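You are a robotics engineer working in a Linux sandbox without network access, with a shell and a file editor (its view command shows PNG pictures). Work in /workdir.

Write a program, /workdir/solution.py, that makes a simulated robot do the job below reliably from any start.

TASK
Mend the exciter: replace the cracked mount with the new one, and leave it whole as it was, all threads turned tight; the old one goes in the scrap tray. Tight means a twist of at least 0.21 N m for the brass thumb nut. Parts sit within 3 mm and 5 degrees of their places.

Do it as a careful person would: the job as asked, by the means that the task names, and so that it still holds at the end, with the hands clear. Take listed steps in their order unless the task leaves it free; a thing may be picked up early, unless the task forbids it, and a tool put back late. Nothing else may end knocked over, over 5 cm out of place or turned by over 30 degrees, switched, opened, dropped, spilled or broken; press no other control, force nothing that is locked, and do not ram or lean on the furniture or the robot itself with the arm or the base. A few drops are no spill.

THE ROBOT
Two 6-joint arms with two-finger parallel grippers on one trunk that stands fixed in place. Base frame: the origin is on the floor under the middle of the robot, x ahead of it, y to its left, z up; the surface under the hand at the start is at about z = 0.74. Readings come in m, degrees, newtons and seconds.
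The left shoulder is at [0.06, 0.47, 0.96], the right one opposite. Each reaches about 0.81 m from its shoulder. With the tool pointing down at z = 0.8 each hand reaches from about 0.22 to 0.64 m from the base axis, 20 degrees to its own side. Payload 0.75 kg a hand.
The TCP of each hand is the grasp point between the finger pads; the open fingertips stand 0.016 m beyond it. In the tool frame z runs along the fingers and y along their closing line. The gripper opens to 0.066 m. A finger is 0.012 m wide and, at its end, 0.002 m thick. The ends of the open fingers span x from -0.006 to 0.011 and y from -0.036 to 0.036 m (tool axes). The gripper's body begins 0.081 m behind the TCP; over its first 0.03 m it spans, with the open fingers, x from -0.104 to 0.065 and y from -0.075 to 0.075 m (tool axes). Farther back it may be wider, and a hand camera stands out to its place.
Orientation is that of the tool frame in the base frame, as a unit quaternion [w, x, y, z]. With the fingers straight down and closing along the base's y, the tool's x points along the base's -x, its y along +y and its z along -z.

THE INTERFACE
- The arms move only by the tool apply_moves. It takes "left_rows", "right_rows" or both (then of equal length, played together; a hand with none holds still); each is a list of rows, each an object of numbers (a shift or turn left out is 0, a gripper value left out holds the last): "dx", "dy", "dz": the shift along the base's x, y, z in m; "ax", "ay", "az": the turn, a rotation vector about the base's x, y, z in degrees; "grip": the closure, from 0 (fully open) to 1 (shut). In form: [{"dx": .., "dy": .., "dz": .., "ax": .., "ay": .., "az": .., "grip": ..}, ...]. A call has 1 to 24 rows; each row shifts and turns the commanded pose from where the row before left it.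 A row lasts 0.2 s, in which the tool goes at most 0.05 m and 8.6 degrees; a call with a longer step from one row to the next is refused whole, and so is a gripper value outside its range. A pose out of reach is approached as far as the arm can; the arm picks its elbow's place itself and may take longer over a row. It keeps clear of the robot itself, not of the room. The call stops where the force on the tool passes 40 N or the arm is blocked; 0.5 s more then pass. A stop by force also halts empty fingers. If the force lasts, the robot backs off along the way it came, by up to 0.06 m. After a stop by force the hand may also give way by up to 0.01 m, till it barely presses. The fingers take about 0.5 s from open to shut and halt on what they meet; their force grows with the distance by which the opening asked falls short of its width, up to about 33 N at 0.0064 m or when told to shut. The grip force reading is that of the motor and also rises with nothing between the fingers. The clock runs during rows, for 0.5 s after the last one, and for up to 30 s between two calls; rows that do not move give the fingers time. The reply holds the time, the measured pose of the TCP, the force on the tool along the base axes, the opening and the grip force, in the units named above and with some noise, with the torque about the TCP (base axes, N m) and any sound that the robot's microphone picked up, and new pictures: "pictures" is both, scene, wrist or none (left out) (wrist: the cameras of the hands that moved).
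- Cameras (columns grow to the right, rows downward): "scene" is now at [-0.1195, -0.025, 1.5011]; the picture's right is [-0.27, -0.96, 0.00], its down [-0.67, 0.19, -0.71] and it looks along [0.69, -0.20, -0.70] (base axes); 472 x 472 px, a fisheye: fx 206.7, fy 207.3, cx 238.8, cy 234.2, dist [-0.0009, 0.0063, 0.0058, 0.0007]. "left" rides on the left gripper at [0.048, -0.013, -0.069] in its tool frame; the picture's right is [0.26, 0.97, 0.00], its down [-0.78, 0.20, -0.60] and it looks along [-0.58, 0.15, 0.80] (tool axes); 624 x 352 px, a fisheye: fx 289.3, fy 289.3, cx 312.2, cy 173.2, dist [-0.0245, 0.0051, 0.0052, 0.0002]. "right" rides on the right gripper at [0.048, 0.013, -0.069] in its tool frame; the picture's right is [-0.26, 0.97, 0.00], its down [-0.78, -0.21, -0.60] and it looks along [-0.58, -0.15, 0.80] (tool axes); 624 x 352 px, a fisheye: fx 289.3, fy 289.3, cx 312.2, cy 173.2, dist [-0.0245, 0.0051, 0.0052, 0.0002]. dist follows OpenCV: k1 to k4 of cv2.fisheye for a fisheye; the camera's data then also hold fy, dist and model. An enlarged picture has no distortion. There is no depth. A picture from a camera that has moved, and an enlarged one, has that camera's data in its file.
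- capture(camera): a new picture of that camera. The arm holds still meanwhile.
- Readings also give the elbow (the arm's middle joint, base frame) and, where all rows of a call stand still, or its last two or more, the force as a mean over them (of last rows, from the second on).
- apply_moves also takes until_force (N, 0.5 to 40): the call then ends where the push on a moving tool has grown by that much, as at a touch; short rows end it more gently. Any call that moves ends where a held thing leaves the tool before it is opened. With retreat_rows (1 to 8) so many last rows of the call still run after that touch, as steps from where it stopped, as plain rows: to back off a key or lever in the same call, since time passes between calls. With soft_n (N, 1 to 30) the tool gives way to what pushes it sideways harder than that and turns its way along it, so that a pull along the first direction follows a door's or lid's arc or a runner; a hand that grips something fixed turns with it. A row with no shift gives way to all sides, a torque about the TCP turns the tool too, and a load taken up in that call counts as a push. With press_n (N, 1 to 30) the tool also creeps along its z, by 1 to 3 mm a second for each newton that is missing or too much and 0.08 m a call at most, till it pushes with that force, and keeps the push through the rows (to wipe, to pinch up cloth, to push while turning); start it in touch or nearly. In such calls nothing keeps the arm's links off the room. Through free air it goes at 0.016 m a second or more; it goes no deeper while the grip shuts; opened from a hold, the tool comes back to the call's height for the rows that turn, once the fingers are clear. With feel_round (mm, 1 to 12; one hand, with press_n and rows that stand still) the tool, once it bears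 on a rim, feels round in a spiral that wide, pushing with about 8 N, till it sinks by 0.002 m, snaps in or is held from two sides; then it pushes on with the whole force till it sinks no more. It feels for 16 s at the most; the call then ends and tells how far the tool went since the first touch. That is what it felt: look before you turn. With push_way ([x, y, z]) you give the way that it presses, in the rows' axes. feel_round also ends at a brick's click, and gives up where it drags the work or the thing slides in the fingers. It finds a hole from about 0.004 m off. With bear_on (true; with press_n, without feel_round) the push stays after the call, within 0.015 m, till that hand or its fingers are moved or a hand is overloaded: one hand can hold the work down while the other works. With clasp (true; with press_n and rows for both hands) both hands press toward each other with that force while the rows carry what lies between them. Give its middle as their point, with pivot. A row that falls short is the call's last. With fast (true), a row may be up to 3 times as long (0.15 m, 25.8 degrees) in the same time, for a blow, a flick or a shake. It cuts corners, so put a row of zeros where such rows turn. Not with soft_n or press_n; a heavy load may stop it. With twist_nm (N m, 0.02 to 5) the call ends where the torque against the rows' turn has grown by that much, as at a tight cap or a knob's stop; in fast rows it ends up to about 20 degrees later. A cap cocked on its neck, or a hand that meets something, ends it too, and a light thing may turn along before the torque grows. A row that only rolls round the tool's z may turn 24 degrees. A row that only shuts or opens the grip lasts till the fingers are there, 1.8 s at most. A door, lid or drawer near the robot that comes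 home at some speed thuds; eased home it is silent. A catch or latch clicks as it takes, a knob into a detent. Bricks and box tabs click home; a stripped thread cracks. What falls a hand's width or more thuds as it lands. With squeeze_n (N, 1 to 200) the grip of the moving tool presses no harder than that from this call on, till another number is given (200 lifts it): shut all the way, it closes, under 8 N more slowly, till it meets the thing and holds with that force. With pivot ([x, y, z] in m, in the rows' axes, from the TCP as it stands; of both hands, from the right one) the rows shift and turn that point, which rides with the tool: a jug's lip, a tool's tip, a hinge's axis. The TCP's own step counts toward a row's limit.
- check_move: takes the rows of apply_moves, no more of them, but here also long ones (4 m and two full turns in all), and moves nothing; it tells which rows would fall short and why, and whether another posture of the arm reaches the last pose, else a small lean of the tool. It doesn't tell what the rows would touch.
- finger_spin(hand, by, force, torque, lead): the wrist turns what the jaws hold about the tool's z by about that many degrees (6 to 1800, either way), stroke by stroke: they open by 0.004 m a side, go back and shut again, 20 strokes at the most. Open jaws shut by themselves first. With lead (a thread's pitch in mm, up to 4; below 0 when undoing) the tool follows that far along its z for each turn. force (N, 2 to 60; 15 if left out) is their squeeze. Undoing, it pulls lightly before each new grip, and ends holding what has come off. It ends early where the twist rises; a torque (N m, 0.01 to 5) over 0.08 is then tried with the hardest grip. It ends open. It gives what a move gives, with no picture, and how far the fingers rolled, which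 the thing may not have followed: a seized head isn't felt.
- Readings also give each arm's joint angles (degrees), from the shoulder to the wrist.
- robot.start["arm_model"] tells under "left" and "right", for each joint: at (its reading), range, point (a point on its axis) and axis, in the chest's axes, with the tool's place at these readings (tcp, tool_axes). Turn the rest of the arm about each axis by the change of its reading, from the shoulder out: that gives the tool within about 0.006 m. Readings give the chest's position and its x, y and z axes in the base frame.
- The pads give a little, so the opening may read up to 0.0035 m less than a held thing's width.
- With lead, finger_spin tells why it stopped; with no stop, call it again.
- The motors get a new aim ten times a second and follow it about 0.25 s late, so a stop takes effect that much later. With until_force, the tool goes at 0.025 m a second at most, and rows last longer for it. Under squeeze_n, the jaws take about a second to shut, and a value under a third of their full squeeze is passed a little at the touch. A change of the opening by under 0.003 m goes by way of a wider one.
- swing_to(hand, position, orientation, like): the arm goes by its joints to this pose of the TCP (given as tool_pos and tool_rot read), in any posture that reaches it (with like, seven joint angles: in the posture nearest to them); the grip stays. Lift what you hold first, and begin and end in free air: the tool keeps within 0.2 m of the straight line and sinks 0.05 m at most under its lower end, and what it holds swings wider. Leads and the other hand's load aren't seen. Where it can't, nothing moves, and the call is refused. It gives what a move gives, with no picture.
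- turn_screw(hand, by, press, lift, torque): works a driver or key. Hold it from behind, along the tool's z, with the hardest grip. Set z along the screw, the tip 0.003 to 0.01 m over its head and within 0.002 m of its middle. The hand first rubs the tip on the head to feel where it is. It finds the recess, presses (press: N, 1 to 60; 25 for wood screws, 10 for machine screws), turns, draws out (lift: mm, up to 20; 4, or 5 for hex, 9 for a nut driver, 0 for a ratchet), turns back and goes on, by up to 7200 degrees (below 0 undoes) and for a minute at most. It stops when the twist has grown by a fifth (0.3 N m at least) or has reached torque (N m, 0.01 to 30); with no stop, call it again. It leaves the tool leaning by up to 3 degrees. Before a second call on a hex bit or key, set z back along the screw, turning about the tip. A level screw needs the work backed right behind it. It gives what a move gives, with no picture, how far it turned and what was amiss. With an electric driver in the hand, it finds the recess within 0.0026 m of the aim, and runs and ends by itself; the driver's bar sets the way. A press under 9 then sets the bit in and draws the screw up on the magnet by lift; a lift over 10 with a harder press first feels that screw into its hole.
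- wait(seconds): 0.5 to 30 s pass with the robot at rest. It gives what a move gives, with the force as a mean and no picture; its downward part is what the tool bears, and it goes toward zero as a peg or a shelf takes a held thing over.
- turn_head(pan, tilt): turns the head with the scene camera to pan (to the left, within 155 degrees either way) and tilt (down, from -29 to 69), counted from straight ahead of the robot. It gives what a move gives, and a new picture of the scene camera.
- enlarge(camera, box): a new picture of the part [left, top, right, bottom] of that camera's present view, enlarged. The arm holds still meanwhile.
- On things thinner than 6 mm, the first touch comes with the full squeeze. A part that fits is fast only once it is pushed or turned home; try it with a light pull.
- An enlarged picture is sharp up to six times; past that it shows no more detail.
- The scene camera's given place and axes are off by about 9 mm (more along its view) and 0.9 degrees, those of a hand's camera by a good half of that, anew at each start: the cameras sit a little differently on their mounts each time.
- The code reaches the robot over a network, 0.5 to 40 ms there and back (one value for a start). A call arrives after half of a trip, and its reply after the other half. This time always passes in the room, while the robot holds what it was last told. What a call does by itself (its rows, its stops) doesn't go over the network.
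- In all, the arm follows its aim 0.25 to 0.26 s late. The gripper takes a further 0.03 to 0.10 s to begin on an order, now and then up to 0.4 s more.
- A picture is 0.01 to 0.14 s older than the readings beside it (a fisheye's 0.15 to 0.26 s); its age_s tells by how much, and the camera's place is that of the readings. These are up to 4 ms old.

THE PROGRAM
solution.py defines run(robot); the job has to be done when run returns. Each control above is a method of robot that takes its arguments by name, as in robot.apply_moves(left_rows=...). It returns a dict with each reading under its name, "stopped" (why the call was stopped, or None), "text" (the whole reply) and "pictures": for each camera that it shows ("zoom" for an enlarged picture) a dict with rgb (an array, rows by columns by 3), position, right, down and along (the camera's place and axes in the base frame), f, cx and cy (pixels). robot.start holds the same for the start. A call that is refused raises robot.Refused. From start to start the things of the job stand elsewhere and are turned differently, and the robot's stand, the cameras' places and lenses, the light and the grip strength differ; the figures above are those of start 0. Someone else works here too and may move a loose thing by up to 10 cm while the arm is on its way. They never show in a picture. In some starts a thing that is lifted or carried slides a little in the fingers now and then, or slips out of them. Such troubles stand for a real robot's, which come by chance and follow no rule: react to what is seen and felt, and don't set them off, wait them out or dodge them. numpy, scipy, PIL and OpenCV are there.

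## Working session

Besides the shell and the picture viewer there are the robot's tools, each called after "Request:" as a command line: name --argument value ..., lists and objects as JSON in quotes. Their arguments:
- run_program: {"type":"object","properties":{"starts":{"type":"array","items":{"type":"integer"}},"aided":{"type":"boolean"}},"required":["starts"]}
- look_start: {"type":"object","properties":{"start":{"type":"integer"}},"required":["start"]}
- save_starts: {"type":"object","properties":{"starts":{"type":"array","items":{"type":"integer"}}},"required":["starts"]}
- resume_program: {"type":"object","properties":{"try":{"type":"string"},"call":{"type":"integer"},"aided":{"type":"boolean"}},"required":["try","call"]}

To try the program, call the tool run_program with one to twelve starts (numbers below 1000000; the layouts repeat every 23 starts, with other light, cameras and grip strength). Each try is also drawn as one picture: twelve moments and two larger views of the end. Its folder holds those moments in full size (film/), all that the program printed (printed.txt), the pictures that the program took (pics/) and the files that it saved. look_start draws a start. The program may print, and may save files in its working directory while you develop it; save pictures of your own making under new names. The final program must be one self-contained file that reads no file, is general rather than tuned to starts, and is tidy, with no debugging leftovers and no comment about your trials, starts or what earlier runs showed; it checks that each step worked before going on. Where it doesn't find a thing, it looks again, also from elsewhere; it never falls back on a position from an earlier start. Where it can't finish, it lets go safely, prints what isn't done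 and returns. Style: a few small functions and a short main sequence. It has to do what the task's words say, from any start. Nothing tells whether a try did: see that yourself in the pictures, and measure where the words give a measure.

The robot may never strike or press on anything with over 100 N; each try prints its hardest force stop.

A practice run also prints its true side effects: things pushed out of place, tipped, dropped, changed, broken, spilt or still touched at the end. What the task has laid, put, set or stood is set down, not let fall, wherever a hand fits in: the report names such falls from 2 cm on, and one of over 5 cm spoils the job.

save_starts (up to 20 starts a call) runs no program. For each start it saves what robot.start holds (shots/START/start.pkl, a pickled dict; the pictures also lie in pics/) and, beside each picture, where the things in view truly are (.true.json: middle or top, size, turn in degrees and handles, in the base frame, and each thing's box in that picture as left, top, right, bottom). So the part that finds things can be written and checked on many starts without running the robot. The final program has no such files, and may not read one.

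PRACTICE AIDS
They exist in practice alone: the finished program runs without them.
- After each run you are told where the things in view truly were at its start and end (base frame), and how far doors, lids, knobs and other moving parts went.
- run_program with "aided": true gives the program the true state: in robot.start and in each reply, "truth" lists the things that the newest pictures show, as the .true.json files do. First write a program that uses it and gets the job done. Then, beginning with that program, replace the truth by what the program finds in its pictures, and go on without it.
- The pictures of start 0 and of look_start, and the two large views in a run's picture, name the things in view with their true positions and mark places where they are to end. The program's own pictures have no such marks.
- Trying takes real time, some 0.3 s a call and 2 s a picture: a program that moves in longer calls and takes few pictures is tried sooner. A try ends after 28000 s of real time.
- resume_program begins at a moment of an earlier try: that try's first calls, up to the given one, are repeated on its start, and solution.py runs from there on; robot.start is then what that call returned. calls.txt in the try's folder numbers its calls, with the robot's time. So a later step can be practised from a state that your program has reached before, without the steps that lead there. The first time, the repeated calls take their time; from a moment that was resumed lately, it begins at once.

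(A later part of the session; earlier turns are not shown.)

```bash
cd /workdir/dev; ls; cat p2*.py
```

```text
base.py
build.sh
dbg.py
e1.py
e10.py
e11.py
e12.py
e13.py
e14.py
e15.py
e16.py
e17.py
e2.py
e3.py
e4.py
e5.py
e6.py
e7.py
e8.py
e9.py
ed.py
loc.pkl
m.png
m2.png
mont.py
old_p4_hand.txt
old_x3.txt
over.py
p1_geom.py
p2_view.py
p3_parts.py
p4_hand.py
p5_scene.py
p6_plan.py
p7_work.py
plot.py
sumr.py
t1.py
t10.py
t11.py
t12.py
t13.py
t14.py
t15.py
t2.out
t2.py
t3.out
t3.py
t4.py
t5.py
t6.py
t7.py
t8.py
t9.py
vt.py
x1.py
x2.py
x3.py
x4.py
x5.py
x6.py


class View:
    """One picture, with its lens and its edges."""

    def __init__(self, picture):
        self.rgb, self.screens, self.share = picture["rgb"], [], 0
        self.focal = np.array([picture["f"], picture.get("fy", picture["f"])])
        self.centre, self.dist = np.array([picture["cx"], picture["cy"]]), picture.get("dist")
        axes = np.array([picture["right"], picture["down"], picture["along"]]).T
        self.pose = pose(picture["position"], Rotation.from_matrix(axes).as_matrix())
        self.lab = cv2.cvtColor(self.rgb.astype(np.float32) / 255, cv2.COLOR_RGB2Lab)
        smooth = cv2.GaussianBlur(self.lab, (0, 0), 0.8)
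        gx, gy = cv2.Sobel(smooth, -1, 1, 0, scale=0.125), cv2.Sobel(smooth, -1, 0, 1, scale=0.125)
        self.slopes = np.dstack([gx, gy])
        field = np.dstack([(gx * gx - gy * gy).sum(2), 2 * (gx * gy).sum(2)])
        self.field = field / (norm(field, axis=2, keepdims=True) + 3.0 ** 2)

    def project(self, points):
        """Pixels of points given in the camera's frame."""
        flat, depth = points[..., :2], points[..., 2:]
        if self.dist is None:
            return flat / np.maximum(depth, 1e-4) * self.focal + self.centre
        radius = norm(flat, axis=-1, keepdims=True) + 1e-12
        theta = np.arctan2(radius, depth)
        return flat / radius * theta * np.polyval([*self.dist[::-1], 1], theta ** 2) * self.focal + self.centre

    def sample(self, image, pixels):
        pixels = np.float32(pixels)
        return cv2.remap(image, pixels[..., 0], pixels[..., 1], cv2.INTER_LINEAR)

    def contour(self, things, screens=(), spacing=3.0):
        """Points and directions along the visible edges of things, a list of (solids, frame)."""
        eye, points, ways = self.pose[:3, 3], [], []
        for solids, frame in things:
            ends = carry(frame, np.vstack([s.outline(carry(inv(frame), eye)) for s in solids if s.drawn]))
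            span = ends[:, 1] - ends[:, 0]
            sight = ends.mean(1) - eye
            seen = norm(np.cross(span, sight), axis=1) / (sight ** 2).sum(1) * self.focal[0]
            mark = np.arange(0.5, seen.sum() / spacing) * spacing
            edge = np.searchsorted(np.cumsum(seen), mark)
            points.append(ends[edge, 1] - span[edge] * ((np.cumsum(seen)[edge] - mark) / seen[edge])[:, None])
            ways.append(span[edge] / norm(span[edge], axis=1, keepdims=True))
        points, ways = np.vstack(points), np.vstack(ways)
        local = carry(inv(self.pose), points)
        pixels = self.project(local)
        keep = (pixels > 3).all(1) & (pixels < np.array(self.rgb.shape[1::-1]) - 4).all(1)
        keep &= local[:, 2] > 0.5 * norm(local, axis=1)
        points, ways = points[keep], ways[keep]
        for solids, frame in [*things, *screens]:
            back = inv(frame)
            for solid in [solid for solid in solids if solid.firm]:
                keep = ~solid.hides(carry(back, eye), carry(back, points))
                points, ways = points[keep], ways[keep]
        return points, ways

    def flow(self, points, ways, pivot):
        """Pixels of edge points, the edges' normals, and how the pixels move with a step about the pivot."""
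        back = inv(self.pose)
        pixels = self.project(carry(back, points))
        shift = np.stack([self.project(carry(back, points + 1e-5 * e)) - pixels for e in np.eye(3)], -1) / 1e-5
        along = np.einsum("nij,nj->ni", shift, ways)
        normals = along[:, ::-1] * [1, -1] / norm(along, axis=1, keepdims=True)
        return pixels, normals, np.concatenate([shift, np.radians(np.cross((points - pivot)[:, None], shift))], 2)

    def support(self, field, pixels, normals):
        """For each row of pixels, how well the edges there agree with these normals."""
        double = np.c_[normals[:, 0] ** 2 - normals[:, 1] ** 2, 2 * normals.prod(1)]
        return self.sample(field, pixels).reshape(len(pixels), -1) @ double.ravel() / len(normals)

    def unexplained(self, things, blur):
        """The edges that do not belong to these things."""
        field = self.field.copy()
        for pixel in self.project(carry(inv(self.pose), self.contour(things, spacing=1.5)[0])) if things else []:
            cv2.circle(field, pixel.round().astype(int).tolist(), 2, (0, 0), -1)
        return cv2.GaussianBlur(field, (0, 0), blur)

    def scan(self, field, things, frame, places):
        """The place, among these, where things that ride on a frame lie best on edges: its score and the frame."""
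        points, ways = self.contour([(solids, frame @ place) for solids, place in things])
        if len(points) < 12:
            return 0, frame
        points, ways = points[::len(points) // 70 + 1], ways[::len(points) // 70 + 1]
        shifts = places - frame[:3, 3] * [1, 1, 0]
        pixels = self.project(carry(inv(self.pose), points + shifts[:, None]))
        scores = self.support(field, pixels, self.flow(points, ways, frame[:3, 3])[1])
        return scores.max(), pose(shifts[scores.argmax()]) @ frame

    def search(self, pixels, normals, motion, spread):
        """The step, within about spread, that lays most of the contour on edges."""
        rng = np.random.default_rng(0)
        motion = motion @ spread
        steps = rng.normal(size=(3000, 6))
        steps[0] = 0
        across = np.einsum("ni,nij->nj", normals, motion)
        reach = np.sqrt((across ** 2).sum(1).mean())
        blur = max(reach / 3, 1.5)
        while True:
            field = cv2.GaussianBlur(self.field, (0, 0), blur)
            shape = np.linalg.cholesky(inv(across.T @ across / len(across) / blur ** 2 + 4 * np.eye(6)))
            for _ in range(4):
                moved = pixels + (steps @ motion.reshape(-1, 6).T).reshape(len(steps), -1, 2)
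                score = self.support(field, moved, normals) * (1 - 0.01 * (steps ** 2).sum(1))
                best = steps[np.argsort(-score)[:60]]
                steps = np.vstack([best, np.repeat(best, 10, 0) + rng.normal(size=(600, 6)) @ shape.T * 0.5])
            if blur <= 1.5:
                return spread @ best[0]
            blur = max(blur / 1.7, 1.5)

    def nearest_edges(self, pixels, normals, reach):
        """How far along each normal the nearest clear edge lies, and how clear it is (0 to 1)."""
        marks = np.arange(-reach - 1, reach + 1.1, 0.5)
        line = pixels[:, None] + marks[:, None] * normals[:, None]
        slope = sum(self.sample(self.slopes[..., 3 * k:3 * k + 3], line) * normals[:, None, None, k] for k in (0, 1))
        size = norm(slope, axis=2)
        left, middle, right = size[:, :-2], size[:, 1:-1], size[:, 2:]
        merit = np.sqrt(middle) * ((middle > left) & (middle >= right)) * np.exp(-(marks[1:-1] / reach) ** 2)
        rows, peak = np.arange(len(pixels)), merit.argmax(1)
        left, middle, right = left[rows, peak], middle[rows, peak], right[rows, peak]
        finer = 0.25 * (right - left) / np.maximum(2 * middle - left - right, 1e-6)
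        return marks[peak + 1] + finer.clip(-0.3, 0.3), (merit.max(1) > 0) * middle ** 2 / (middle ** 2 + 1.5 ** 2)

    def fit(self, things, frame, spread, screens=()):
        """Where things that ride on one frame are: the frame, its covariance and the share of matching edges.

        The frame is sought within spread: six standard deviations, or a matrix of them.
        """
        spread = np.diag(spread) if np.ndim(spread) == 1 else spread
        guess, information, share = frame, inv(spread @ spread.T), 0.0
        prior = information
        for reach in (None, None, 4, 3, 2, 2):
            points, ways = self.contour([(solids, frame @ place) for solids, place in things], screens)
            if len(points) < 12:
                return guess, inv(prior), 0.0
            pixels, normals, motion = self.flow(points, ways, frame[:3, 3])
            if reach is None:
                some = slice(None, None, len(points) // 300 + 1)
                width = spread if frame is guess else spread / 4
                frame = nudged(frame, self.search(pixels[some], normals[some], motion[some], width))
                continue
            miss, clear = self.nearest_edges(pixels, normals, reach)
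            across, step = np.einsum("ni,nij->nj", normals, motion), np.zeros(6)
            for _ in range(6):
                match = clear / (1 + ((miss - across @ step) / (0.3 * reach)) ** 2) ** 2
                information = across.T * (0.5 * match) @ across + prior
                step = np.linalg.solve(information, across.T @ (0.5 * match * miss) - prior @ offset(frame, guess))
            frame, share = nudged(frame, step), np.mean(clear * (np.abs(miss - across @ step) < 1))
        return frame, inv(information), share
```

```bash
cd /workdir/dev; cat p3*.py p4*.py
```

```text
# ---------------------------------------------------------------- shapes, each standing on its own origin

def finger(side):
    """The wedge at the end of a finger and the rest of it, with the inner face of the tip at y = 0."""
    wedge = [(-2.6, 0, 16), (7.6, 0, 16), (-2.6, 2.2, 16), (7.2, 2.2, 16),
             (-18.4, 4.4, -28.7), (16, 4.4, -28.7), (-18.4, 20.7, -28.7), (16.4, 20.7, -28.7)]
    root = [(x, y, z) for z, xs, ys in ((-26, (-19, 17), (3, 21)), (-45, (-26, 30), (4, 28)), (-80, (-28, 30), (4, 28)))
            for x in xs for y in ys]
    scale = np.array([1, side, 1]) / 1000
    return [Solid(wedge * scale), Solid(root * scale, drawn=False)]


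def bore(height, y=0):
    return lathe((0.0045, 0), (0.0045, height), at=(0, y))


FINGERS = {side: finger(side) for side in (1, -1)}
STUDS = {"left": 0.078, "right": -0.078}
STUD_TOP = 0.079
SEATS = {"mount": 0.014, "platform": 0.038, "bush": 0.046, "nut": 0.061}
ROUND = {"mount": 0.024, "bush": 0.015, "nut": 0.015}
SHAPES = {
    "board": [box(0.27, 0.66, -0.012, 0, at=(0.035, 0))],
    "bed": [box(0.1, 0.23, 0, 0.0136)],
    "studs": [lathe((0.004, 0.014), (0.004, 0.0778), (0.003, STUD_TOP), at=(0, y)) for y in STUDS.values()],
    "nut": [lathe((0.008, 0), (0.008, 0.005)), lathe((0.0148, 0.005), (0.0148, 0.015)), bore(0.015)],
    "bush": [lathe((0.015, 0), (0.015, 0.015)), bore(0.015)],
    "mount": [lathe((0.02, 0), (0.02, 0.024)), bore(0.024)],
    "platform": [box(0.052, 0.2, 0, 0.008), *[bore(0.008, y) for y in STUDS.values()], box(0.03, 0.034, 0.008, 0.018),
                 lathe((0.019, -0.022), (0.021, -0.02), (0.021, 0.02), (0.019, 0.022), lying=0.034),
                 lathe((0.012, -0.032), (0.012, 0.032), lying=0.028)],
    "tray": [box(0.1, 0.12, 0.0297, 0.03, rounded=0.0075, firm=False), box(0.094, 0.114, 0, 0.004, drawn=False),
             *[box(0.003, 0.11, 0, 0.03, at=(x, 0), drawn=False) for x in (-0.0485, 0.0485)],
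             *[box(0.09, 0.003, 0, 0.03, at=(0, y), drawn=False) for y in (-0.0585, 0.0585)]],
}


class Part:
    """A thing with its place on whatever carries it: the bed, a hand or, with None, the bench."""

    def __init__(self, name, place, on=None):
        self.name, self.kind, self.place, self.on = name, name.split()[-1], place, on

    def frame(self):
        return self.place if self.on is None else self.on.frame() @ self.place

    def set(self, frame, on):
        self.place, self.on = frame if on is None else inv(on.frame()) @ frame, on

    def thing(self):
        return SHAPES[self.kind], self.frame()

    def corners(self, frame):
        return carry(frame, np.vstack([solid.ends.reshape(-1, 3) for solid in SHAPES[self.kind]]))

    def distance(self, points):
        """How far the points are from it at least; below zero inside it."""
        local = carry(inv(self.frame()), points)
        return np.min([(local @ s.planes[:, :3].T + s.planes[:, 3]).max(1) for s in SHAPES[self.kind] if s.firm], 0)


# ---------------------------------------------------------------- the arms

OPEN = 0.066
TIP = np.array([0.002, 0, 0.016])
DOWN = np.diag([-1.0, 1.0, -1.0])
SAG = np.array([0, -1.7, -0.65, 0, 0, 0])
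FRICTION = np.array([0.12, 1.45, 0.5, 0.2, 0.35, 0.4])
LOAD = np.array([0, -0.8, -0.5, 0, 0, 0])
# An arm's errors: those of its six joints, of its base's pose and of its tool's pose.
DOUBT = [1, 0.7, 0.7, 2.5, 2.5, 3.5] + [0.015, 0.015, 0.012, 0.1, 0.1, 1.5] + [0.0008] * 3 + [0.3] * 3
DRIFT = [0] * 6 + [0.0004] * 3 + [0] * 6 + [0.05] * 3
JOINTS, NO_SHOULDER, LIGHT = [0, 1, 2, 3, 4, 5], [0, 2, 3, 4, 5], [0, 3, 4, 5]


class Hand:
    """One arm. Its poses are in the bed's frame, corrected by what its camera has seen."""

    def __init__(self, robot, side, base):
        self.robot, self.side, self.base = robot, side, base
        model, chest = robot.start["arm_model"][side], np.array(robot.start["chest position"])
        self.used = np.any(model["axis"], axis=1)
        self.home, self.pivots = np.array(model["at"])[self.used], np.array(model["point"])[self.used] + chest
        self.axes = np.array(model["axis"])[self.used]
        self.axes /= norm(self.axes, axis=1, keepdims=True)
        self.tool = pose(model["tcp"] + chest, Rotation.from_matrix(np.transpose(model["tool_axes"])).as_matrix())
        self.error, self.doubt = np.zeros(18), np.diag(np.square(DOUBT))
        self.sag, self.friction, self.load = SAG.copy(), FRICTION.copy(), None
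        self.read(robot.start)
        self.order, self.synced, self.camera = self.reading, False, None

    def chain(self, joints):
        """The tool's pose at these joint angles, and its step for a degree of each joint."""
        link, axes, pivots = np.eye(4), [], []
        for axis, pivot, matrix in zip(self.axes, self.pivots, turn(self.axes * (joints - self.home)[:, None])):
            axes.append(link[:3, :3] @ axis)
            pivots.append(carry(link, pivot))
            link = link @ pose(pivot - matrix @ pivot, matrix)
        tool = link @ self.tool
        return tool, np.vstack([np.radians(np.cross(axes, tool[:3, 3] - np.array(pivots))).T, np.transpose(axes)])

    def solve(self, goal, joints, free=JOINTS):
        """The joint angles that come nearest to a pose; the light joints alone cannot mind its height."""
        weights, joints = np.array([1000, 1000, 1000 * (free != LIGHT), 0.3, 0.3, 1.5]), joints.copy()
        for _ in range(40):
            tool, jacobian = self.chain(joints)
            miss = offset(goal, tool) * weights
            step = np.linalg.lstsq(jacobian[:, free] * weights[:, None], miss, rcond=None)[0]
            joints[free] += step / max(1, np.abs(step).max() / 10)
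            if np.abs(step).max() < 1e-3:
                return joints
        raise Trouble(f"a pose is out of the {self.side} arm's reach")

    def frame(self, error=None):
        """Where the tool is."""
        error = self.error if error is None else error
        return nudged(self.base, error[6:12]) @ self.chain(self.joints + error[:6])[0] @ nudged(np.eye(4), error[12:])

    def joints_for(self, goal, near, free=JOINTS):
        goal = inv(nudged(self.base, self.error[6:12])) @ goal @ inv(nudged(np.eye(4), self.error[12:]))
        return self.solve(goal, near + self.error[:6], free) - self.error[:6]

    def read(self, reply):
        w, x, y, z = reply[f"{self.side}_tool_rot"]
        self.reading = pose(reply[f"{self.side}_tool_pos"], Rotation.from_quat([x, y, z, w]).as_matrix())
        self.joints = self.solve(self.reading, np.array(reply[f"{self.side}_joint angles"])[self.used])
        self.gap, self.reply = reply[f"{self.side}_finger_gap"], reply

    def lead(self, joints, ways=0):
        """The command that brings the joints to these angles from these sides, against weight and friction."""
        lag = self.sag + self.friction * ways
        lag[1] *= abs(self.chain(joints)[1][2, 1]) / np.radians(0.6)
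        return self.chain(joints + lag + (0 if self.load is None else self.load))[0]

    def learn(self, before, aim, ways):
        """Correct the sag and the friction of the joints that have moved by how far they fell short."""
        short = (aim - self.joints).clip(-1, 1) * (ways * (self.joints - before) > 0.3)
        if self.load is None:
            self.sag += 0.25 * short
            self.friction = (self.friction + 0.1 * short * ways).clip(0.5 * FRICTION, 2 * FRICTION)
        else:
            self.load += 0.4 * short

    def sync(self):
        """Give the arm a command that is exactly known, as it is not at the start or after a stop."""
        self.order = self.lead(self.joints)
        like = np.zeros(len(self.used))
        like[self.used] = self.joints
        self.read(self.robot.swing_to(hand=self.side, position=self.order[:3, 3].tolist(), like=like.tolist(),
                                      orientation=np.roll(Rotation.from_matrix(self.order[:3, :3]).as_quat(), 1).tolist()))
        self.synced = not self.reply["stopped"]

    def play(self, orders, **options):
        """Command the arm through a list of poses and gaps. False if the call was stopped."""
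        rows = []
        for order in orders:
            if np.ndim(order) == 0:
                rows.append({"grip": float(np.clip(1 - order / OPEN, 0, 1))})
                continue
            step = offset(order, self.order).round(7)
            rolls = norm(step[:3]) < 1e-6 and norm(np.cross(step[3:], order[:3, 2])) < 1e-3
            count = int(max(norm(step[:3]) / 0.045, norm(step[3:]) / (23 if rolls else 8.2))) + 1
            rows += [dict(zip(("dx", "dy", "dz", "ax", "ay", "az"), (step / count).tolist()))] * count
            self.order = order
        for row in range(0, len(rows), 24):
            self.read(self.robot.apply_moves(**{f"{self.side}_rows": rows[row:row + 24]}, **options))
            if self.reply["stopped"]:
                note("STOPPED", self.reply["stopped"])  # DBG
                self.order, self.synced = self.reading, False
                return False
        return True

    def move(self, goal, pace=0.025, touching=False):
        """Go straight to a pose, ending slowly.

        The shoulder moves in jerks and cannot raise a load, so the other joints stand in for it then.
        """
        start, before = self.frame(), self.joints
        step, joints, orders = offset(goal, start), before, []
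        length, left = max(norm(step[:3]), norm(step[3:]) / 280), [0]
        while left[-1] <= length:
            left.append(left[-1] + min(pace, 0.001 + 0.6 * left[-1]))
        spared = length < 0.05 and abs(self.joints_for(goal, before)[1] - before[1]) < 1.3
        for share in 1 - np.array(left[-2::-1]) / left[-1]:
            joints, last = self.joints_for(nudged(start, step * share), joints), joints
            if spared or self.load is not None and joints[1] < last[1]:
                joints = self.joints_for(nudged(start, step * share), last, NO_SHOULDER)
            ways = np.sign((joints - last).round(2))
            orders.append(self.lead(joints, ways))
        if not self.play(orders + orders[-1:]):
            raise Trouble(f"the {self.side} hand was {self.reply['stopped']}")
        if not touching:
            self.learn(before, joints, ways)
        note('   mv', self.side[0], 'S' if spared else '-', 'short', joints - self.joints, 'ways', ways[1:3], 'dq', (self.joints - before)[1:3], 'q3 %.0f' % joints[2], 'sag', self.sag[[1, 2, 4]], 'fr', self.friction[[1, 2, 4]], 'miss', offset(goal, self.frame()) * MM, '' if self.load is None else self.load)  # DBG

    def settle(self, goal, across, height, tries=6):
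        """Bring the tool within these distances of a pose by small steps, with the shoulder at rest."""
        extra = np.zeros(6)
        for k in range(tries):
            miss = offset(goal, self.frame())
            if norm(miss[:2]) < across and abs(miss[2]) < height:
                break
            aim = self.joints_for(goal, self.joints, LIGHT if abs(miss[2]) < height else NO_SHOULDER)
            ways = np.sign((aim - self.joints).round(1))
            self.play([self.lead(aim + extra, ways)] * 2)
            extra += 0.5 * (aim - self.joints).clip(-0.6, 0.6) * np.abs(ways)
        miss = offset(goal, self.frame())
        note('   settle', k, miss * MM)  # DBG
        return norm(miss[:2]) < 2 * across and abs(miss[2]) < 2 * height

    def feel(self, goal, twist=0):
        """Bear lightly on what lies under a pose and feel round it with the light joints, till the hand sinks."""
        extra = np.zeros(6)
        for k in range(14):
            size = np.clip(k - 2, 0, 8) / 4000
            step = size * np.array([np.cos(2.4 * k), np.sin(2.4 * k), 0, 0, 0, twist * np.sin(1.3 * k)])
            above = self.frame()[2, 3] > goal[2, 3] + 0.002
            aim = self.joints_for(nudged(goal, step), self.joints, NO_SHOULDER if above else LIGHT)
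            aim[2] += np.degrees(0.001 if above else 0.005) / abs(np.degrees(self.chain(aim)[1][2, 2]))
            self.play([self.lead(aim + extra, np.sign((aim - self.joints).round(1)))] * 2)
            note('   feel', k, offset(self.frame(), goal) * MM, step[:2] * 1e3, np.array(self.reply[self.side + '_contact_force']))  # DBG
            if self.frame()[2, 3] < goal[2, 3] - 0.0035:
                return
            extra[LIGHT] = (0.7 * extra + 0.5 * (aim - self.joints)).clip(-0.8, 0.8)[LIGHT]

    def relax(self):
        """Take all push off the joints, so that the arm rests where it is."""
        self.play([self.lead(self.joints)])

    def rolled(self, degrees):
        """The arm's command, turned about the hand's own axis."""
        return self.order @ pose(axes=turn([0, 0, degrees]))

    def grip(self, gap, **options):
        self.play([gap, self.order], **options)
        return self.gap

    def fingers(self, tool):
        return [(FINGERS[side], tool @ pose((0, side * self.gap / 2, 0))) for side in (1, -1)]

    def calibrate(self):
        """Find the camera's place on the hand from the open fingers in its picture."""
        view = View(self.robot.capture(camera=self.side)["pictures"][self.side])
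        view.pose = inv(self.reading) @ view.pose
        tool, _, share = view.fit(self.fingers(np.eye(4)), np.eye(4), [0.006, 0.004, 0.007, 0.3, 0.3, 0.3])
        note('cal', self.side, share)  # DBG
        if share < 0.5:
            raise Trouble(f"the {self.side} hand's camera does not show its fingers")
        self.camera = inv(tool) @ view.pose

    def picture(self):
        self.read(self.robot.apply_moves(**{f"{self.side}_rows": [{}]}, pictures="wrist"))
        view = View(self.reply["pictures"][self.side])
        view.pose, view.screens = self.frame() @ self.camera, self.fingers(self.frame())
        return view

    def register(self, view, things, screens):
        """Learn from the known things in a new picture where the hand is."""
        tool, sizes = self.frame(), np.sqrt(np.diag(self.doubt)) / 100
        effect = np.transpose([offset(self.frame(self.error + e), tool) for e in np.diag(sizes)]) / sizes
        self.doubt += np.diag(np.square(DRIFT))
        prior = effect @ self.doubt @ effect.T
        room = np.linalg.cholesky(prior + np.diag(np.square([0.0015] * 3 + [0.4] * 3)))
        anchor = pose(tool[:3, 3])
        found, blur, share = view.fit([(solids, inv(anchor) @ frame) for solids, frame in things], anchor, room,
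                                      [*view.screens, *screens])
        seen = offset(anchor @ inv(found) @ tool, tool)
        if share > 0.45:
            gain = self.doubt @ effect.T @ inv(prior + blur)
            self.error, self.doubt = self.error + gain @ seen, self.doubt - gain @ effect @ self.doubt
        view.pose, view.screens, view.share = self.frame() @ self.camera, self.fingers(self.frame()), share
        note("look", self.side, seen * MM, share)  # DBG
        return view

    def shoulder(self):
        return carry(self.base, self.pivots[1])

    def bearing(self, point):
        return heading_of(point - self.shoulder())

    def distance(self, point):
        return norm((point - self.shoulder())[..., :2], axis=-1)

    def stretch(self, tool):
        """How far the wrist is from the shoulder."""
        return norm(carry(tool, [0, 0, -0.2]) - self.shoulder())

    def slopes(self, tool):
        """By how many degrees the upper arm rises, the wrist bends, and the forearm rolls to bend it that way."""
        arm = carry(tool, [0, 0, -0.2]) - self.shoulder()
        line, fold = np.degrees([np.arctan2(arm[2], norm(arm[:2])), np.arccos(min(norm(arm) / 0.606, 1))])
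        ahead, aside, up = tool[:3, 2] @ turn([0, 0, heading_of(arm)]) @ turn([0, fold - line, 0])
        return line + fold, np.degrees(np.arccos(ahead)), abs(heading_of([-up, aside]))


class Trouble(Exception):
    """A step has not worked."""


def tool_at(point, heading, lean):
    """The tool's pose with the middle of the fingertips at a point, leaning back from a heading."""
    axes = turn([0, 0, heading]) @ turn([0, -lean, 0]) @ DOWN
    return pose(np.subtract(point, axes @ TIP), axes)


def hand_points(gap):
    """Points on the fingers, the camera and the gripper's body, in the tool's frame."""
    fingers = [(x, side * (gap * 500 + y), 16 - d) for d in (0, 8, 16, 25, 35, 45, 60) for side in (1, -1)
               for x in (-3 - 0.35 * d, 2, 8 + 0.2 * d) for y in (0.1 * d, 2 + 0.41 * d)]
    camera = [(x, y, -55) for x in (30, 50, 70) for y in (-35, -12, 12, 35)]
    body = [(x, y, -81) for x in range(-100, 71, 17) for y in range(-75, 76, 15)]
    body += [(x, y, z) for x in (-100, 65) for y in range(-60, 61, 20) for z in range(-100, -181, -20)]
    return np.array(fingers + camera + body) / 1000
```

```bash
cd /workdir/dev; cat p5*.py p6*.py
```

```text
# ---------------------------------------------------------------- what lies where

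BOARD_TOP = 0.752
FLAT = np.array([0.003, 0.003, 0.0003, 0.05, 0.05, 1])
HELD = np.array([0.002, 0.002, 0.002, 3, 3, 1])
LOOSE = np.array([0.004, 0.004, 0.004, 6, 6, 3])
CLEAR = 0.11


def grid(centre, reach, step):
    xs, ys = (np.arange(-r, r + 1e-6, step) for r in reach)
    return np.array([(centre[0] + x, centre[1] + y, 0) for x in xs for y in ys])


def attitudes(part):
    """The ways in which a thing may have come to rest on the level z = 0."""
    if part.kind not in ROUND:
        return [pose(axes=turn([0, 0, heading])) for heading in range(-90, 90, 6)]
    tilts = [(0, 0), *[(25, heading) for heading in range(0, 360, 90)]]
    tilts += [(90, heading) for heading in range(0, 360 if part.kind == "nut" else 180, 30)]
    tilts += [(180, 0)] * (part.kind == "nut")
    frames = [pose(axes=turn([0, 0, heading]) @ turn([0, tilt, 0])) for tilt, heading in tilts]
    return [landed(part, frame, np.zeros(3)) for frame in frames]


def landed(part, frame, point):
    """The frame, shifted so that the part rests on a point."""
    middle = carry(frame, [0, 0, ROUND.get(part.kind, 0) / 2])
    return pose(point - [*middle[:2], part.corners(frame)[:, 2].min()]) @ frame


def blueness(view, points):
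    pixels = view.project(carry(inv(view.pose), points))
    return -np.median(view.sample(view.lab, pixels[None])[..., 2])


def levelled(frame, height):
    return pose([*frame[:2, 3], height], turn([0, 0, heading_of(frame[:3, 0])]))


class Scene:
    """The two hands and the things on the bench, in the frame that the exciter's bed had at the start."""

    def __init__(self, robot):
        self.robot, self.head, self.wide = robot, pose((0, 0, -BOARD_TOP)), None
        self.hands = [Hand(robot, side, self.head) for side in STUDS]
        self.board, self.bed = Part("board", pose()), Part("bed", pose())
        self.platform = Part("platform", pose((0, 0, SEATS["platform"])), self.bed)
        self.mounts, self.bushes, self.nuts = (
            [Part(f"{side} {kind}", pose((0, y, SEATS[kind])), self.bed) for side, y in STUDS.items()]
            for kind in ("mount", "bush", "nut"))
        self.studs, self.tray, self.spare = Part("studs", pose(), self.bed), Part("tray", None), Part("new mount", None)
        self.parts = [self.board, self.bed, self.studs, self.platform, *self.mounts, *self.bushes, *self.nuts]
        self.missing, self.cracked = {}, None

    def lose(self, part, view=None):
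        """Note that a part has to be sought, first in this picture. Gives the trouble to raise."""
        self.missing[part] = view
        return Trouble(f"the {part.name} is not where it was")

    def stud_under(self, part):
        """Where across the bed a part sits on the studs, or None."""
        place = inv(self.bed.frame()) @ part.frame()
        seats = [0] if part is self.platform else STUDS.values() if part.kind in ROUND else []
        return next((y for y in seats if norm(place[:2, 3] - [0, y]) < 0.005 and place[2, 3] < STUD_TOP - 0.002), None)

    def others(self, *parts):
        return [p for p in self.parts if p not in parts and p.on not in parts]

    def group(self, part):
        """The shapes of a part and of what it carries, with their places on it."""
        return [(SHAPES[part.kind], pose())] + [(SHAPES[p.kind], p.place) for p in self.parts if p.on is part]

    def held(self, hand):
        return next((part for part in self.parts if part.on is hand), None)

    def ground(self, points, part):
        """The points, set down on whatever lies under them."""
        points = points * [1, 1, 0]
        heights, under = np.full(len(points), -0.012), self.others(part, self.studs)
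        for level in (0, 0.004, *SEATS.values()):
            heights[np.min([p.distance(points + [0, 0, level - 0.001]) for p in under], 0) < 0] = level
        return points + heights[:, None] * [0, 0, 1]

    def travel(self, hand, goal):
        """Go to a pose over the top of everything."""
        part = self.held(hand)
        floor = CLEAR + (TIP[2] if part is None else hand.frame()[2, 3] - part.frame()[2, 3])
        if hand.frame()[2, 3] < floor - 0.01:
            hand.move(raised(hand.frame(), floor - hand.frame()[2, 3]))
        hand.sync()
        if goal[2, 3] < floor - 0.005:
            hand.move(raised(goal, floor - goal[2, 3]))
        hand.move(goal)

    def clear(self, busy=None):
        """Move the empty hands, but for a busy one, out of the way and out of the head's view."""
        for hand in self.hands:
            side = np.sign(STUDS[hand.side])
            rest = hand.base @ tool_at([0.3, 0.4 * side, 1.0], -10 * side, 0)
            if hand is not busy and not self.held(hand) and norm(offset(rest, hand.frame())[:3]) > 0.03:
                hand.move(raised(hand.frame(), max(0.03, 0.15 - hand.frame()[2, 3])))
                hand.move(rest, pace=0.04)

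    def look(self, hand, *unsure, pushed=False):
        """A picture from a hand, placed by the things whose places are known. The bed may have been pushed."""
        view, unsure = hand.picture(), [p for p in self.parts if p in unsure or isinstance(p.on, Hand)]
        if pushed:
            self.locate(view, self.bed)
        return hand.register(view, [p.thing() for p in self.others(*unsure)], [p.thing() for p in unsure])

    def look_down(self, hand, point, *unsure):
        """A picture of a point from high above it, or from as near as the hand reaches."""
        bearing = hand.bearing(point)
        reach = np.clip(hand.distance(point) - 0.08, 0.3, 0.54)
        self.travel(hand, tool_at(hand.shoulder() * [1, 1, 0] + turn([0, 0, bearing]) @ [reach, 0, 0.16], bearing, 10))
        return self.look(hand, *unsure)

    def use(self, hand):
        """Make room for a hand, which gets its bearings when it is first used."""
        self.clear(hand)
        if hand.camera is None:
            hand.calibrate()
            for x, y in ((0, 0), (0, 0.08), (0, -0.08), (-0.06, 0), (0.06, 0)):
                if self.look_down(hand, carry(self.bed.frame(), [x, y, 0])).share > 0.5:
                    return hand
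            raise Trouble(f"the {hand.side} hand's camera does not show the exciter")
        return hand

    def locate(self, view, part, spread=None):
        """Bring a part's place up to date from a picture. False if it does not show there."""
        if spread is None:
            spread = HELD if isinstance(part.on, Hand) else FLAT if tilt_of(part.frame()) < 5 else LOOSE
        screens = [*view.screens, *[p.thing() for p in self.others(part)]]
        if part is self.bed and len(view.contour([part.thing()], screens)[0]) < 70:
            note('  bed hidden')  # DBG
            return True
        for width in (1, 2.5):
            frame, _, share = view.fit(self.group(part), part.frame(), spread * width, screens)
            note('  locate', part.name, offset(frame, part.frame()) * MM, '->', frame[:3, 3] * 1e3, share)  # DBG
            if share > (0.45 if isinstance(part.on, Hand) else 0.58 if part.kind in ROUND else 0.5):
                part.set(frame, part.on)
                return True
        return False

    def watch(self, hand, *parts):
        """Look with a hand's camera and make sure that these parts are about where they were."""
        view = self.look(hand, *[part for part in parts if part is not self.bed])
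        for part in parts:
            if not self.locate(view, part):
                shot(self, view, 'lost')  # DBG
                raise self.lose(part, view)
        shot(self, view, parts[-1].kind)  # DBG
        return view

    def zoom(self, centre, reach):
        """An enlarged picture of a patch of the bench from the head."""
        corners = [(centre[0] + x, centre[1] + y, z) for x in (-reach[0], reach[0]) for y in (-reach[1], reach[1])
                   for z in (0, 0.05)]
        pixels = self.wide.project(carry(inv(self.head @ self.wide.pose), corners))
        pixels = pixels.clip(0, np.array(self.wide.rgb.shape[1::-1]) - 1).astype(int)
        picture = self.robot.enlarge(camera="scene", box=[*pixels.min(0).tolist(), *pixels.max(0).tolist()])
        view = View(picture["pictures"]["zoom"])
        view.pose = self.head @ view.pose
        return view

    def survey(self, centre, reach, *unsure):
        """An enlarged picture, placed by the things whose places are known."""
        view = self.zoom(centre, reach)
        frame, _, share = view.fit([p.thing() for p in self.others(*unsure)], pose(), [0.002] * 3 + [0.2] * 3)
        if share > 0.5:
            view.pose = inv(frame) @ view.pose
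        return view

    def find_exciter(self):
        """Find the exciter on its board, and count all places from its bed."""
        self.clear()
        for pan in (0, 25, -25):
            self.wide = View(self.robot.turn_head(pan=pan, tilt=50)["pictures"]["scene"])
            centre = turn([0, 0, pan]) @ [0.52, 0, 0]
            view = self.zoom(centre, (0.2, 0.48))
            field, places = view.unexplained([], 2), grid(centre, (0.2, 0.4), 0.007)
            frames = [pose(centre, turn([0, 0, heading])) for heading in range(-90, 90, 10)]
            frame = max((view.scan(field, self.group(self.bed), f, places) for f in frames), key=first)[1]
            frame, _, share = view.fit([p.thing() for p in self.parts], frame, [0.008, 0.008, 0.01, 1, 1, 4])
            note('exciter', frame[:3, 3] * 1e3, share)  # DBG
            if share > 0.6:
                eye = view.pose[:3, 3]
                level = pose(eye, turn(np.degrees(np.cross(frame[:3, 2], [0, 0, 1])))) @ pose(-eye) @ frame
                for hand in self.hands:
                    hand.base = inv(level) @ self.head
                self.head = inv(frame) @ self.head
                return
        raise Trouble("the exciter is not to be seen")

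    def seek(self, view, part, centre, reach):
        """The best match for a part in a patch of a picture: its share of edges and its frame."""
        known = [p.thing() for p in self.others(part)] + view.screens
        field = view.unexplained(known, view.focal[0] * 0.002 / norm(view.pose[:3, 3] - centre))
        places, matches = self.ground(grid(centre, reach, 0.003), part), []
        guesses = [view.scan(field, self.group(part), pose(centre) @ frame, places) for frame in attitudes(part)]
        for score, guess in sorted(guesses, key=first)[-5:]:
            frame, _, share = view.fit(self.group(part), guess, LOOSE, known)
            if not 8 < tilt_of(frame) < 172:
                low = part.corners(frame).mean(0) * [1, 1, 0]
                level = self.ground(low[None], part)[0]
                flat = levelled(frame, frame[2, 3]) @ pose(axes=turn([180 * (tilt_of(frame) > 90), 0, 0]))
                if abs(part.corners(flat)[:, 2].min() - level[2]) < 0.005:
                    flat = landed(part, flat, np.r_[flat[:2, 3], level[2]])
                frame, _, share = view.fit(self.group(part), flat, FLAT, known)
            note('  seek', part.name, score, share, frame[:3, 3] * 1e3, tilt_of(frame))  # DBG
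            matches.append((min(share, 3 * score), frame))
        return max(matches, key=first)

    def way_up(self, view, part, frame):
        """A bush is the same at both ends. The new mount has its grey face on top."""
        if part.kind not in ("bush", "mount"):
            return frame
        ends = [frame, frame @ pose((0, 0, ROUND[part.kind]), turn([180, 0, 0]))]
        sight = view.pose[:3, 3] - frame[:3, 3]
        far, near = sorted(ends, key=lambda end: end[:3, 2] @ sight)
        if part is self.spare and near[:3, 2] @ sight > 0.25 * norm(sight):
            ring = [turn([0, 0, angle]) @ [0.011, 0, ROUND["mount"]] for angle in range(0, 360, 15)]
            note('  face', blueness(view, carry(near, ring)))  # DBG
            return far if blueness(view, carry(near, ring)) > 14 else near
        return min(ends, key=tilt_of)

    def views(self, part):
        """Pictures in which to seek a part: round its last place and all over the board, from the head and a hand."""
        patches = [np.array([0, y, 0]) for y in (0.24, -0.24, 0)]
        if part.place is not None:
            patches.insert(0, part.frame()[:3, 3] * [1, 1, 0])
        if self.missing.get(part):
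            yield self.missing[part], patches[0], (0.04, 0.04)
        self.clear()
        for centre in patches:
            yield self.survey(centre, (0.19, 0.17), part), centre, (0.17, 0.15)
        around = grid(patches[0], (0.05, 0.06), 0.1)
        for centre in [patches[0], *around, *grid((0.03, 0), (0.06, 0.24), 0.12)]:
            hand = min(self.hands, key=lambda hand: hand.distance(centre) - bool(self.held(hand)))
            yield self.look_down(self.use(hand), centre, part), centre, (0.08, 0.1)

    def find(self, part):
        """Seek a part until it shows."""
        for view, centre, reach in self.views(part):
            share, frame = self.seek(view, part, centre, reach)
            if share > 0.7:
                part.set(self.way_up(view, part, frame), None)
                if self.stud_under(part) is not None:
                    part.set(part.frame(), self.bed)
                self.parts += [part] * (part not in self.parts)
                self.missing.pop(part, None)
                shot(self, view, 'found')  # DBG
                return
            shot(self, view, 'sought')  # DBG
        raise Trouble(f"the {part.name} is not to be seen")

    def find_cracked(self):
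        """Find the one of the two mounts whose rubber is not the sound blue."""
        self.clear()
        view = self.survey(self.bed.frame()[:3, 3], (0.08, 0.14))
        blues = []
        for mount in self.mounts:
            facing = heading_of(view.pose[:3, 3] - mount.frame()[:3, 3])
            side = [turn([0, 0, facing + a]) @ [0.018, 0, z] for a in range(-50, 51, 10) for z in (0.004, 0.008, 0.012)]
            blues.append(blueness(view, mount.frame()[:3, 3] + np.array(side)))
        note('blue', np.array(blues)); shot(self, view, 'mounts')  # DBG
        if np.ptp(blues) < 5:
            raise Trouble("the cracked mount cannot be told from the sound one")
        self.cracked = self.mounts[np.argmin(blues)]


# ---------------------------------------------------------------- where to put things and how to hold them

GRIP_HEIGHT = {"nut": 0.005, "bush": 0.005, "mount": 0.013, "platform": 0.024}
WIDTH = {"nut": 0.03, "bush": 0.03, "mount": 0.04, "platform": 0.042}
ROOM = 0.014
LEANS = (-38, 44)
Plan = namedtuple("Plan", "cost hand lean take put", defaults=[None] * 4)


def grip_point(part, frame):
    """Where the fingertips go: on a part that has fallen over, just under its widest place."""
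    if tilt_of(frame) < 45:
        return carry(frame, [0, 0, GRIP_HEIGHT[part.kind]])
    widest = carry(frame, [0, 0, 0.01 if part.kind == "nut" else ROUND[part.kind] / 2])
    return np.r_[widest[:2], max(widest[2] - 0.004, part.corners(frame)[:, 2].min() + 0.004)]


def excess(value, limit, scale):
    return (np.maximum(value - limit, 0) / scale) ** 2


def stance(scene, hand, part, point, lean, headings):
    """The cost and the heading of the best hold at a point: in easy reach and clear of other things."""
    points, bearing, options = hand_points(WIDTH[part.kind] + ROOM), hand.bearing(point), []
    for heading in headings or bearing + np.arange(-60, 61, 15):
        tool, swing = tool_at(point, heading, lean), abs((heading - bearing + 180) % 360 - 180)
        _, bend, roll = hand.slopes(tool)
        cost = (swing / 45) ** 2 + excess(swing, 110, 3) + excess(25, bend, 4) + excess(roll, 80, 4)
        cost += excess(hand.stretch(raised(tool, max(0.03, CLEAR - point[2]))), 0.56, 0.007)
        cost += excess(carry(tool, [0, 0, -0.2])[0], 0.15, 0.02)
        if cost < 500:
            near = [p for p in scene.others(part) if p.distance(point[None])[0] < 0.25]
            cost += sum(excess(0.012, p.distance(carry(tool, points)).min(), 0.004) for p in near)
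        options.append((cost, heading))
    return min(options)


def holds(hand, part, start, end):
    """The ways to hold a part: the headings when taking and putting it, and by how much the lean has to change."""
    tilt = tilt_of(start)
    if part.kind == "platform":
        return [(*[[heading_of(frame[:3, 0]) - 90 * np.sign(STUDS[hand.side])] for frame in (start, end)], 0)]
    if tilt < 8:
        return [(None, None, 0)]
    return [([heading_of(way * start[:2, 2])] if tilt < 172 else None, None, way * tilt) for way in (1, -1)]


def plan(scene, part, start, end):
    """The best way for one hand to carry a part from one frame to another.

    A part that has fallen over is turned so far toward upright that it tips the rest of the way, or on to its side.
    """
    plans, spare = [Plan(1e9)], np.interp(tilt_of(start), [45, 90, 180], [0, 25, 100])
    points = grip_point(part, start), grip_point(part, raised(end, 0.007 * (spare > 10)))
    for hand in [hand for hand in scene.hands if hand.distance(np.array(points)).max() < 0.7]:
        for takes, puts, change in holds(hand, part, start, end):
            for lean in np.linspace(*LEANS, 13) if change else range(10, 36, 5):
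                later = np.clip(lean + change, *LEANS)
                cost = excess(abs(lean + change - later), spare, 3) + (abs(lean - 18) + abs(later - 18)) / 10
                if cost > 50:
                    continue
                take = stance(scene, hand, part, points[0], lean, takes)
                put = stance(scene, hand, part, points[1], later, puts)
                if part.kind == "platform":
                    low, high = (hand.slopes(tool_at(p, h[1], lean))[0] for p, h in zip(points, (take, put)))
                    cost += excess(high, low, 0.7)
                plans.append(Plan(cost + take[0] + put[0], hand, lean, take[1], put[1]))
    return min(plans, key=first)


def free_places(scene, part, taken):
    """Places on the board with their cost: for each heading of the part, a grid of them."""
    places, long = grid((0.03, 0), (0.11, 0.3), 0.01), part.kind == "platform"
    for heading in range(-75, 76, 15) if long else [0]:
        cost = 10 * norm(places - part.frame()[:3, 3], axis=1) + abs(heading) / 45 + excess(-0.05, places[:, 0], 0.02)
        for along in np.linspace(-0.08, 0.08, 5) if long else [0]:
            points = places + turn([0, 0, heading]) @ [0, along, 0.008]
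            gaps = np.min([p.distance(points) for p in scene.others(part, scene.board) + taken], 0)
            off_board = (np.abs(points[:, :2] - [0.03, 0]) > [0.115, 0.301]).any(1)
            in_tray = scene.tray.distance(points * [1, 1, 0]) < 0.01
            cost += excess(0.06 if tilt_of(part.frame()) < 45 else 0.1, gaps, 0.015) + 100 * (off_board | in_tray)
        yield heading, places, cost


def reach_costs(scene, part, heading, places):
    """What places cost in reach: for either hand, for both, and close to either.

    The platform has to go along the arc that the hand sweeps with its shoulder at rest.
    """
    if part.kind == "platform":
        wrists = [(hand, [0, 0.085 * np.sign(STUDS[hand.side]), 0]) for hand in scene.hands]
        return [((hand.distance(places + turn([0, 0, heading]) @ wrist) + 0.022
                  - hand.distance(carry(scene.bed.frame(), wrist))) / 0.008) ** 2 for hand, wrist in wrists]
    far, near = ([excess(hand.distance(places), limit, 0.02) for hand in scene.hands] for limit in (0.58, 0.46))
    return [*far, sum(far), *near]


def parking(scene, part, onward, taken=()):
    """A free place on the board from where a part can later be carried on to a frame."""
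    options = []
    for heading, places, cost in free_places(scene, part, list(taken)):
        for total in cost + np.array(reach_costs(scene, part, heading, places)):
            if total.min() < 100:
                place = pose(places[total.argmin()], turn([0, 0, heading]))
                carries = plan(scene, part, part.frame(), place).cost + plan(scene, part, place, onward).cost
                options.append((cost[total.argmin()] + carries, place))
    cost, place = min(options, key=first, default=(1e9, None))
    if cost > 1000:
        raise Trouble(f"there is no place within reach for the {part.name}")
    note('SPOT', part.name, cost, place[:2, 3] * 1e3, heading_of(place[:2, 0]))  # DBG
    return Part(part.name, place)
```

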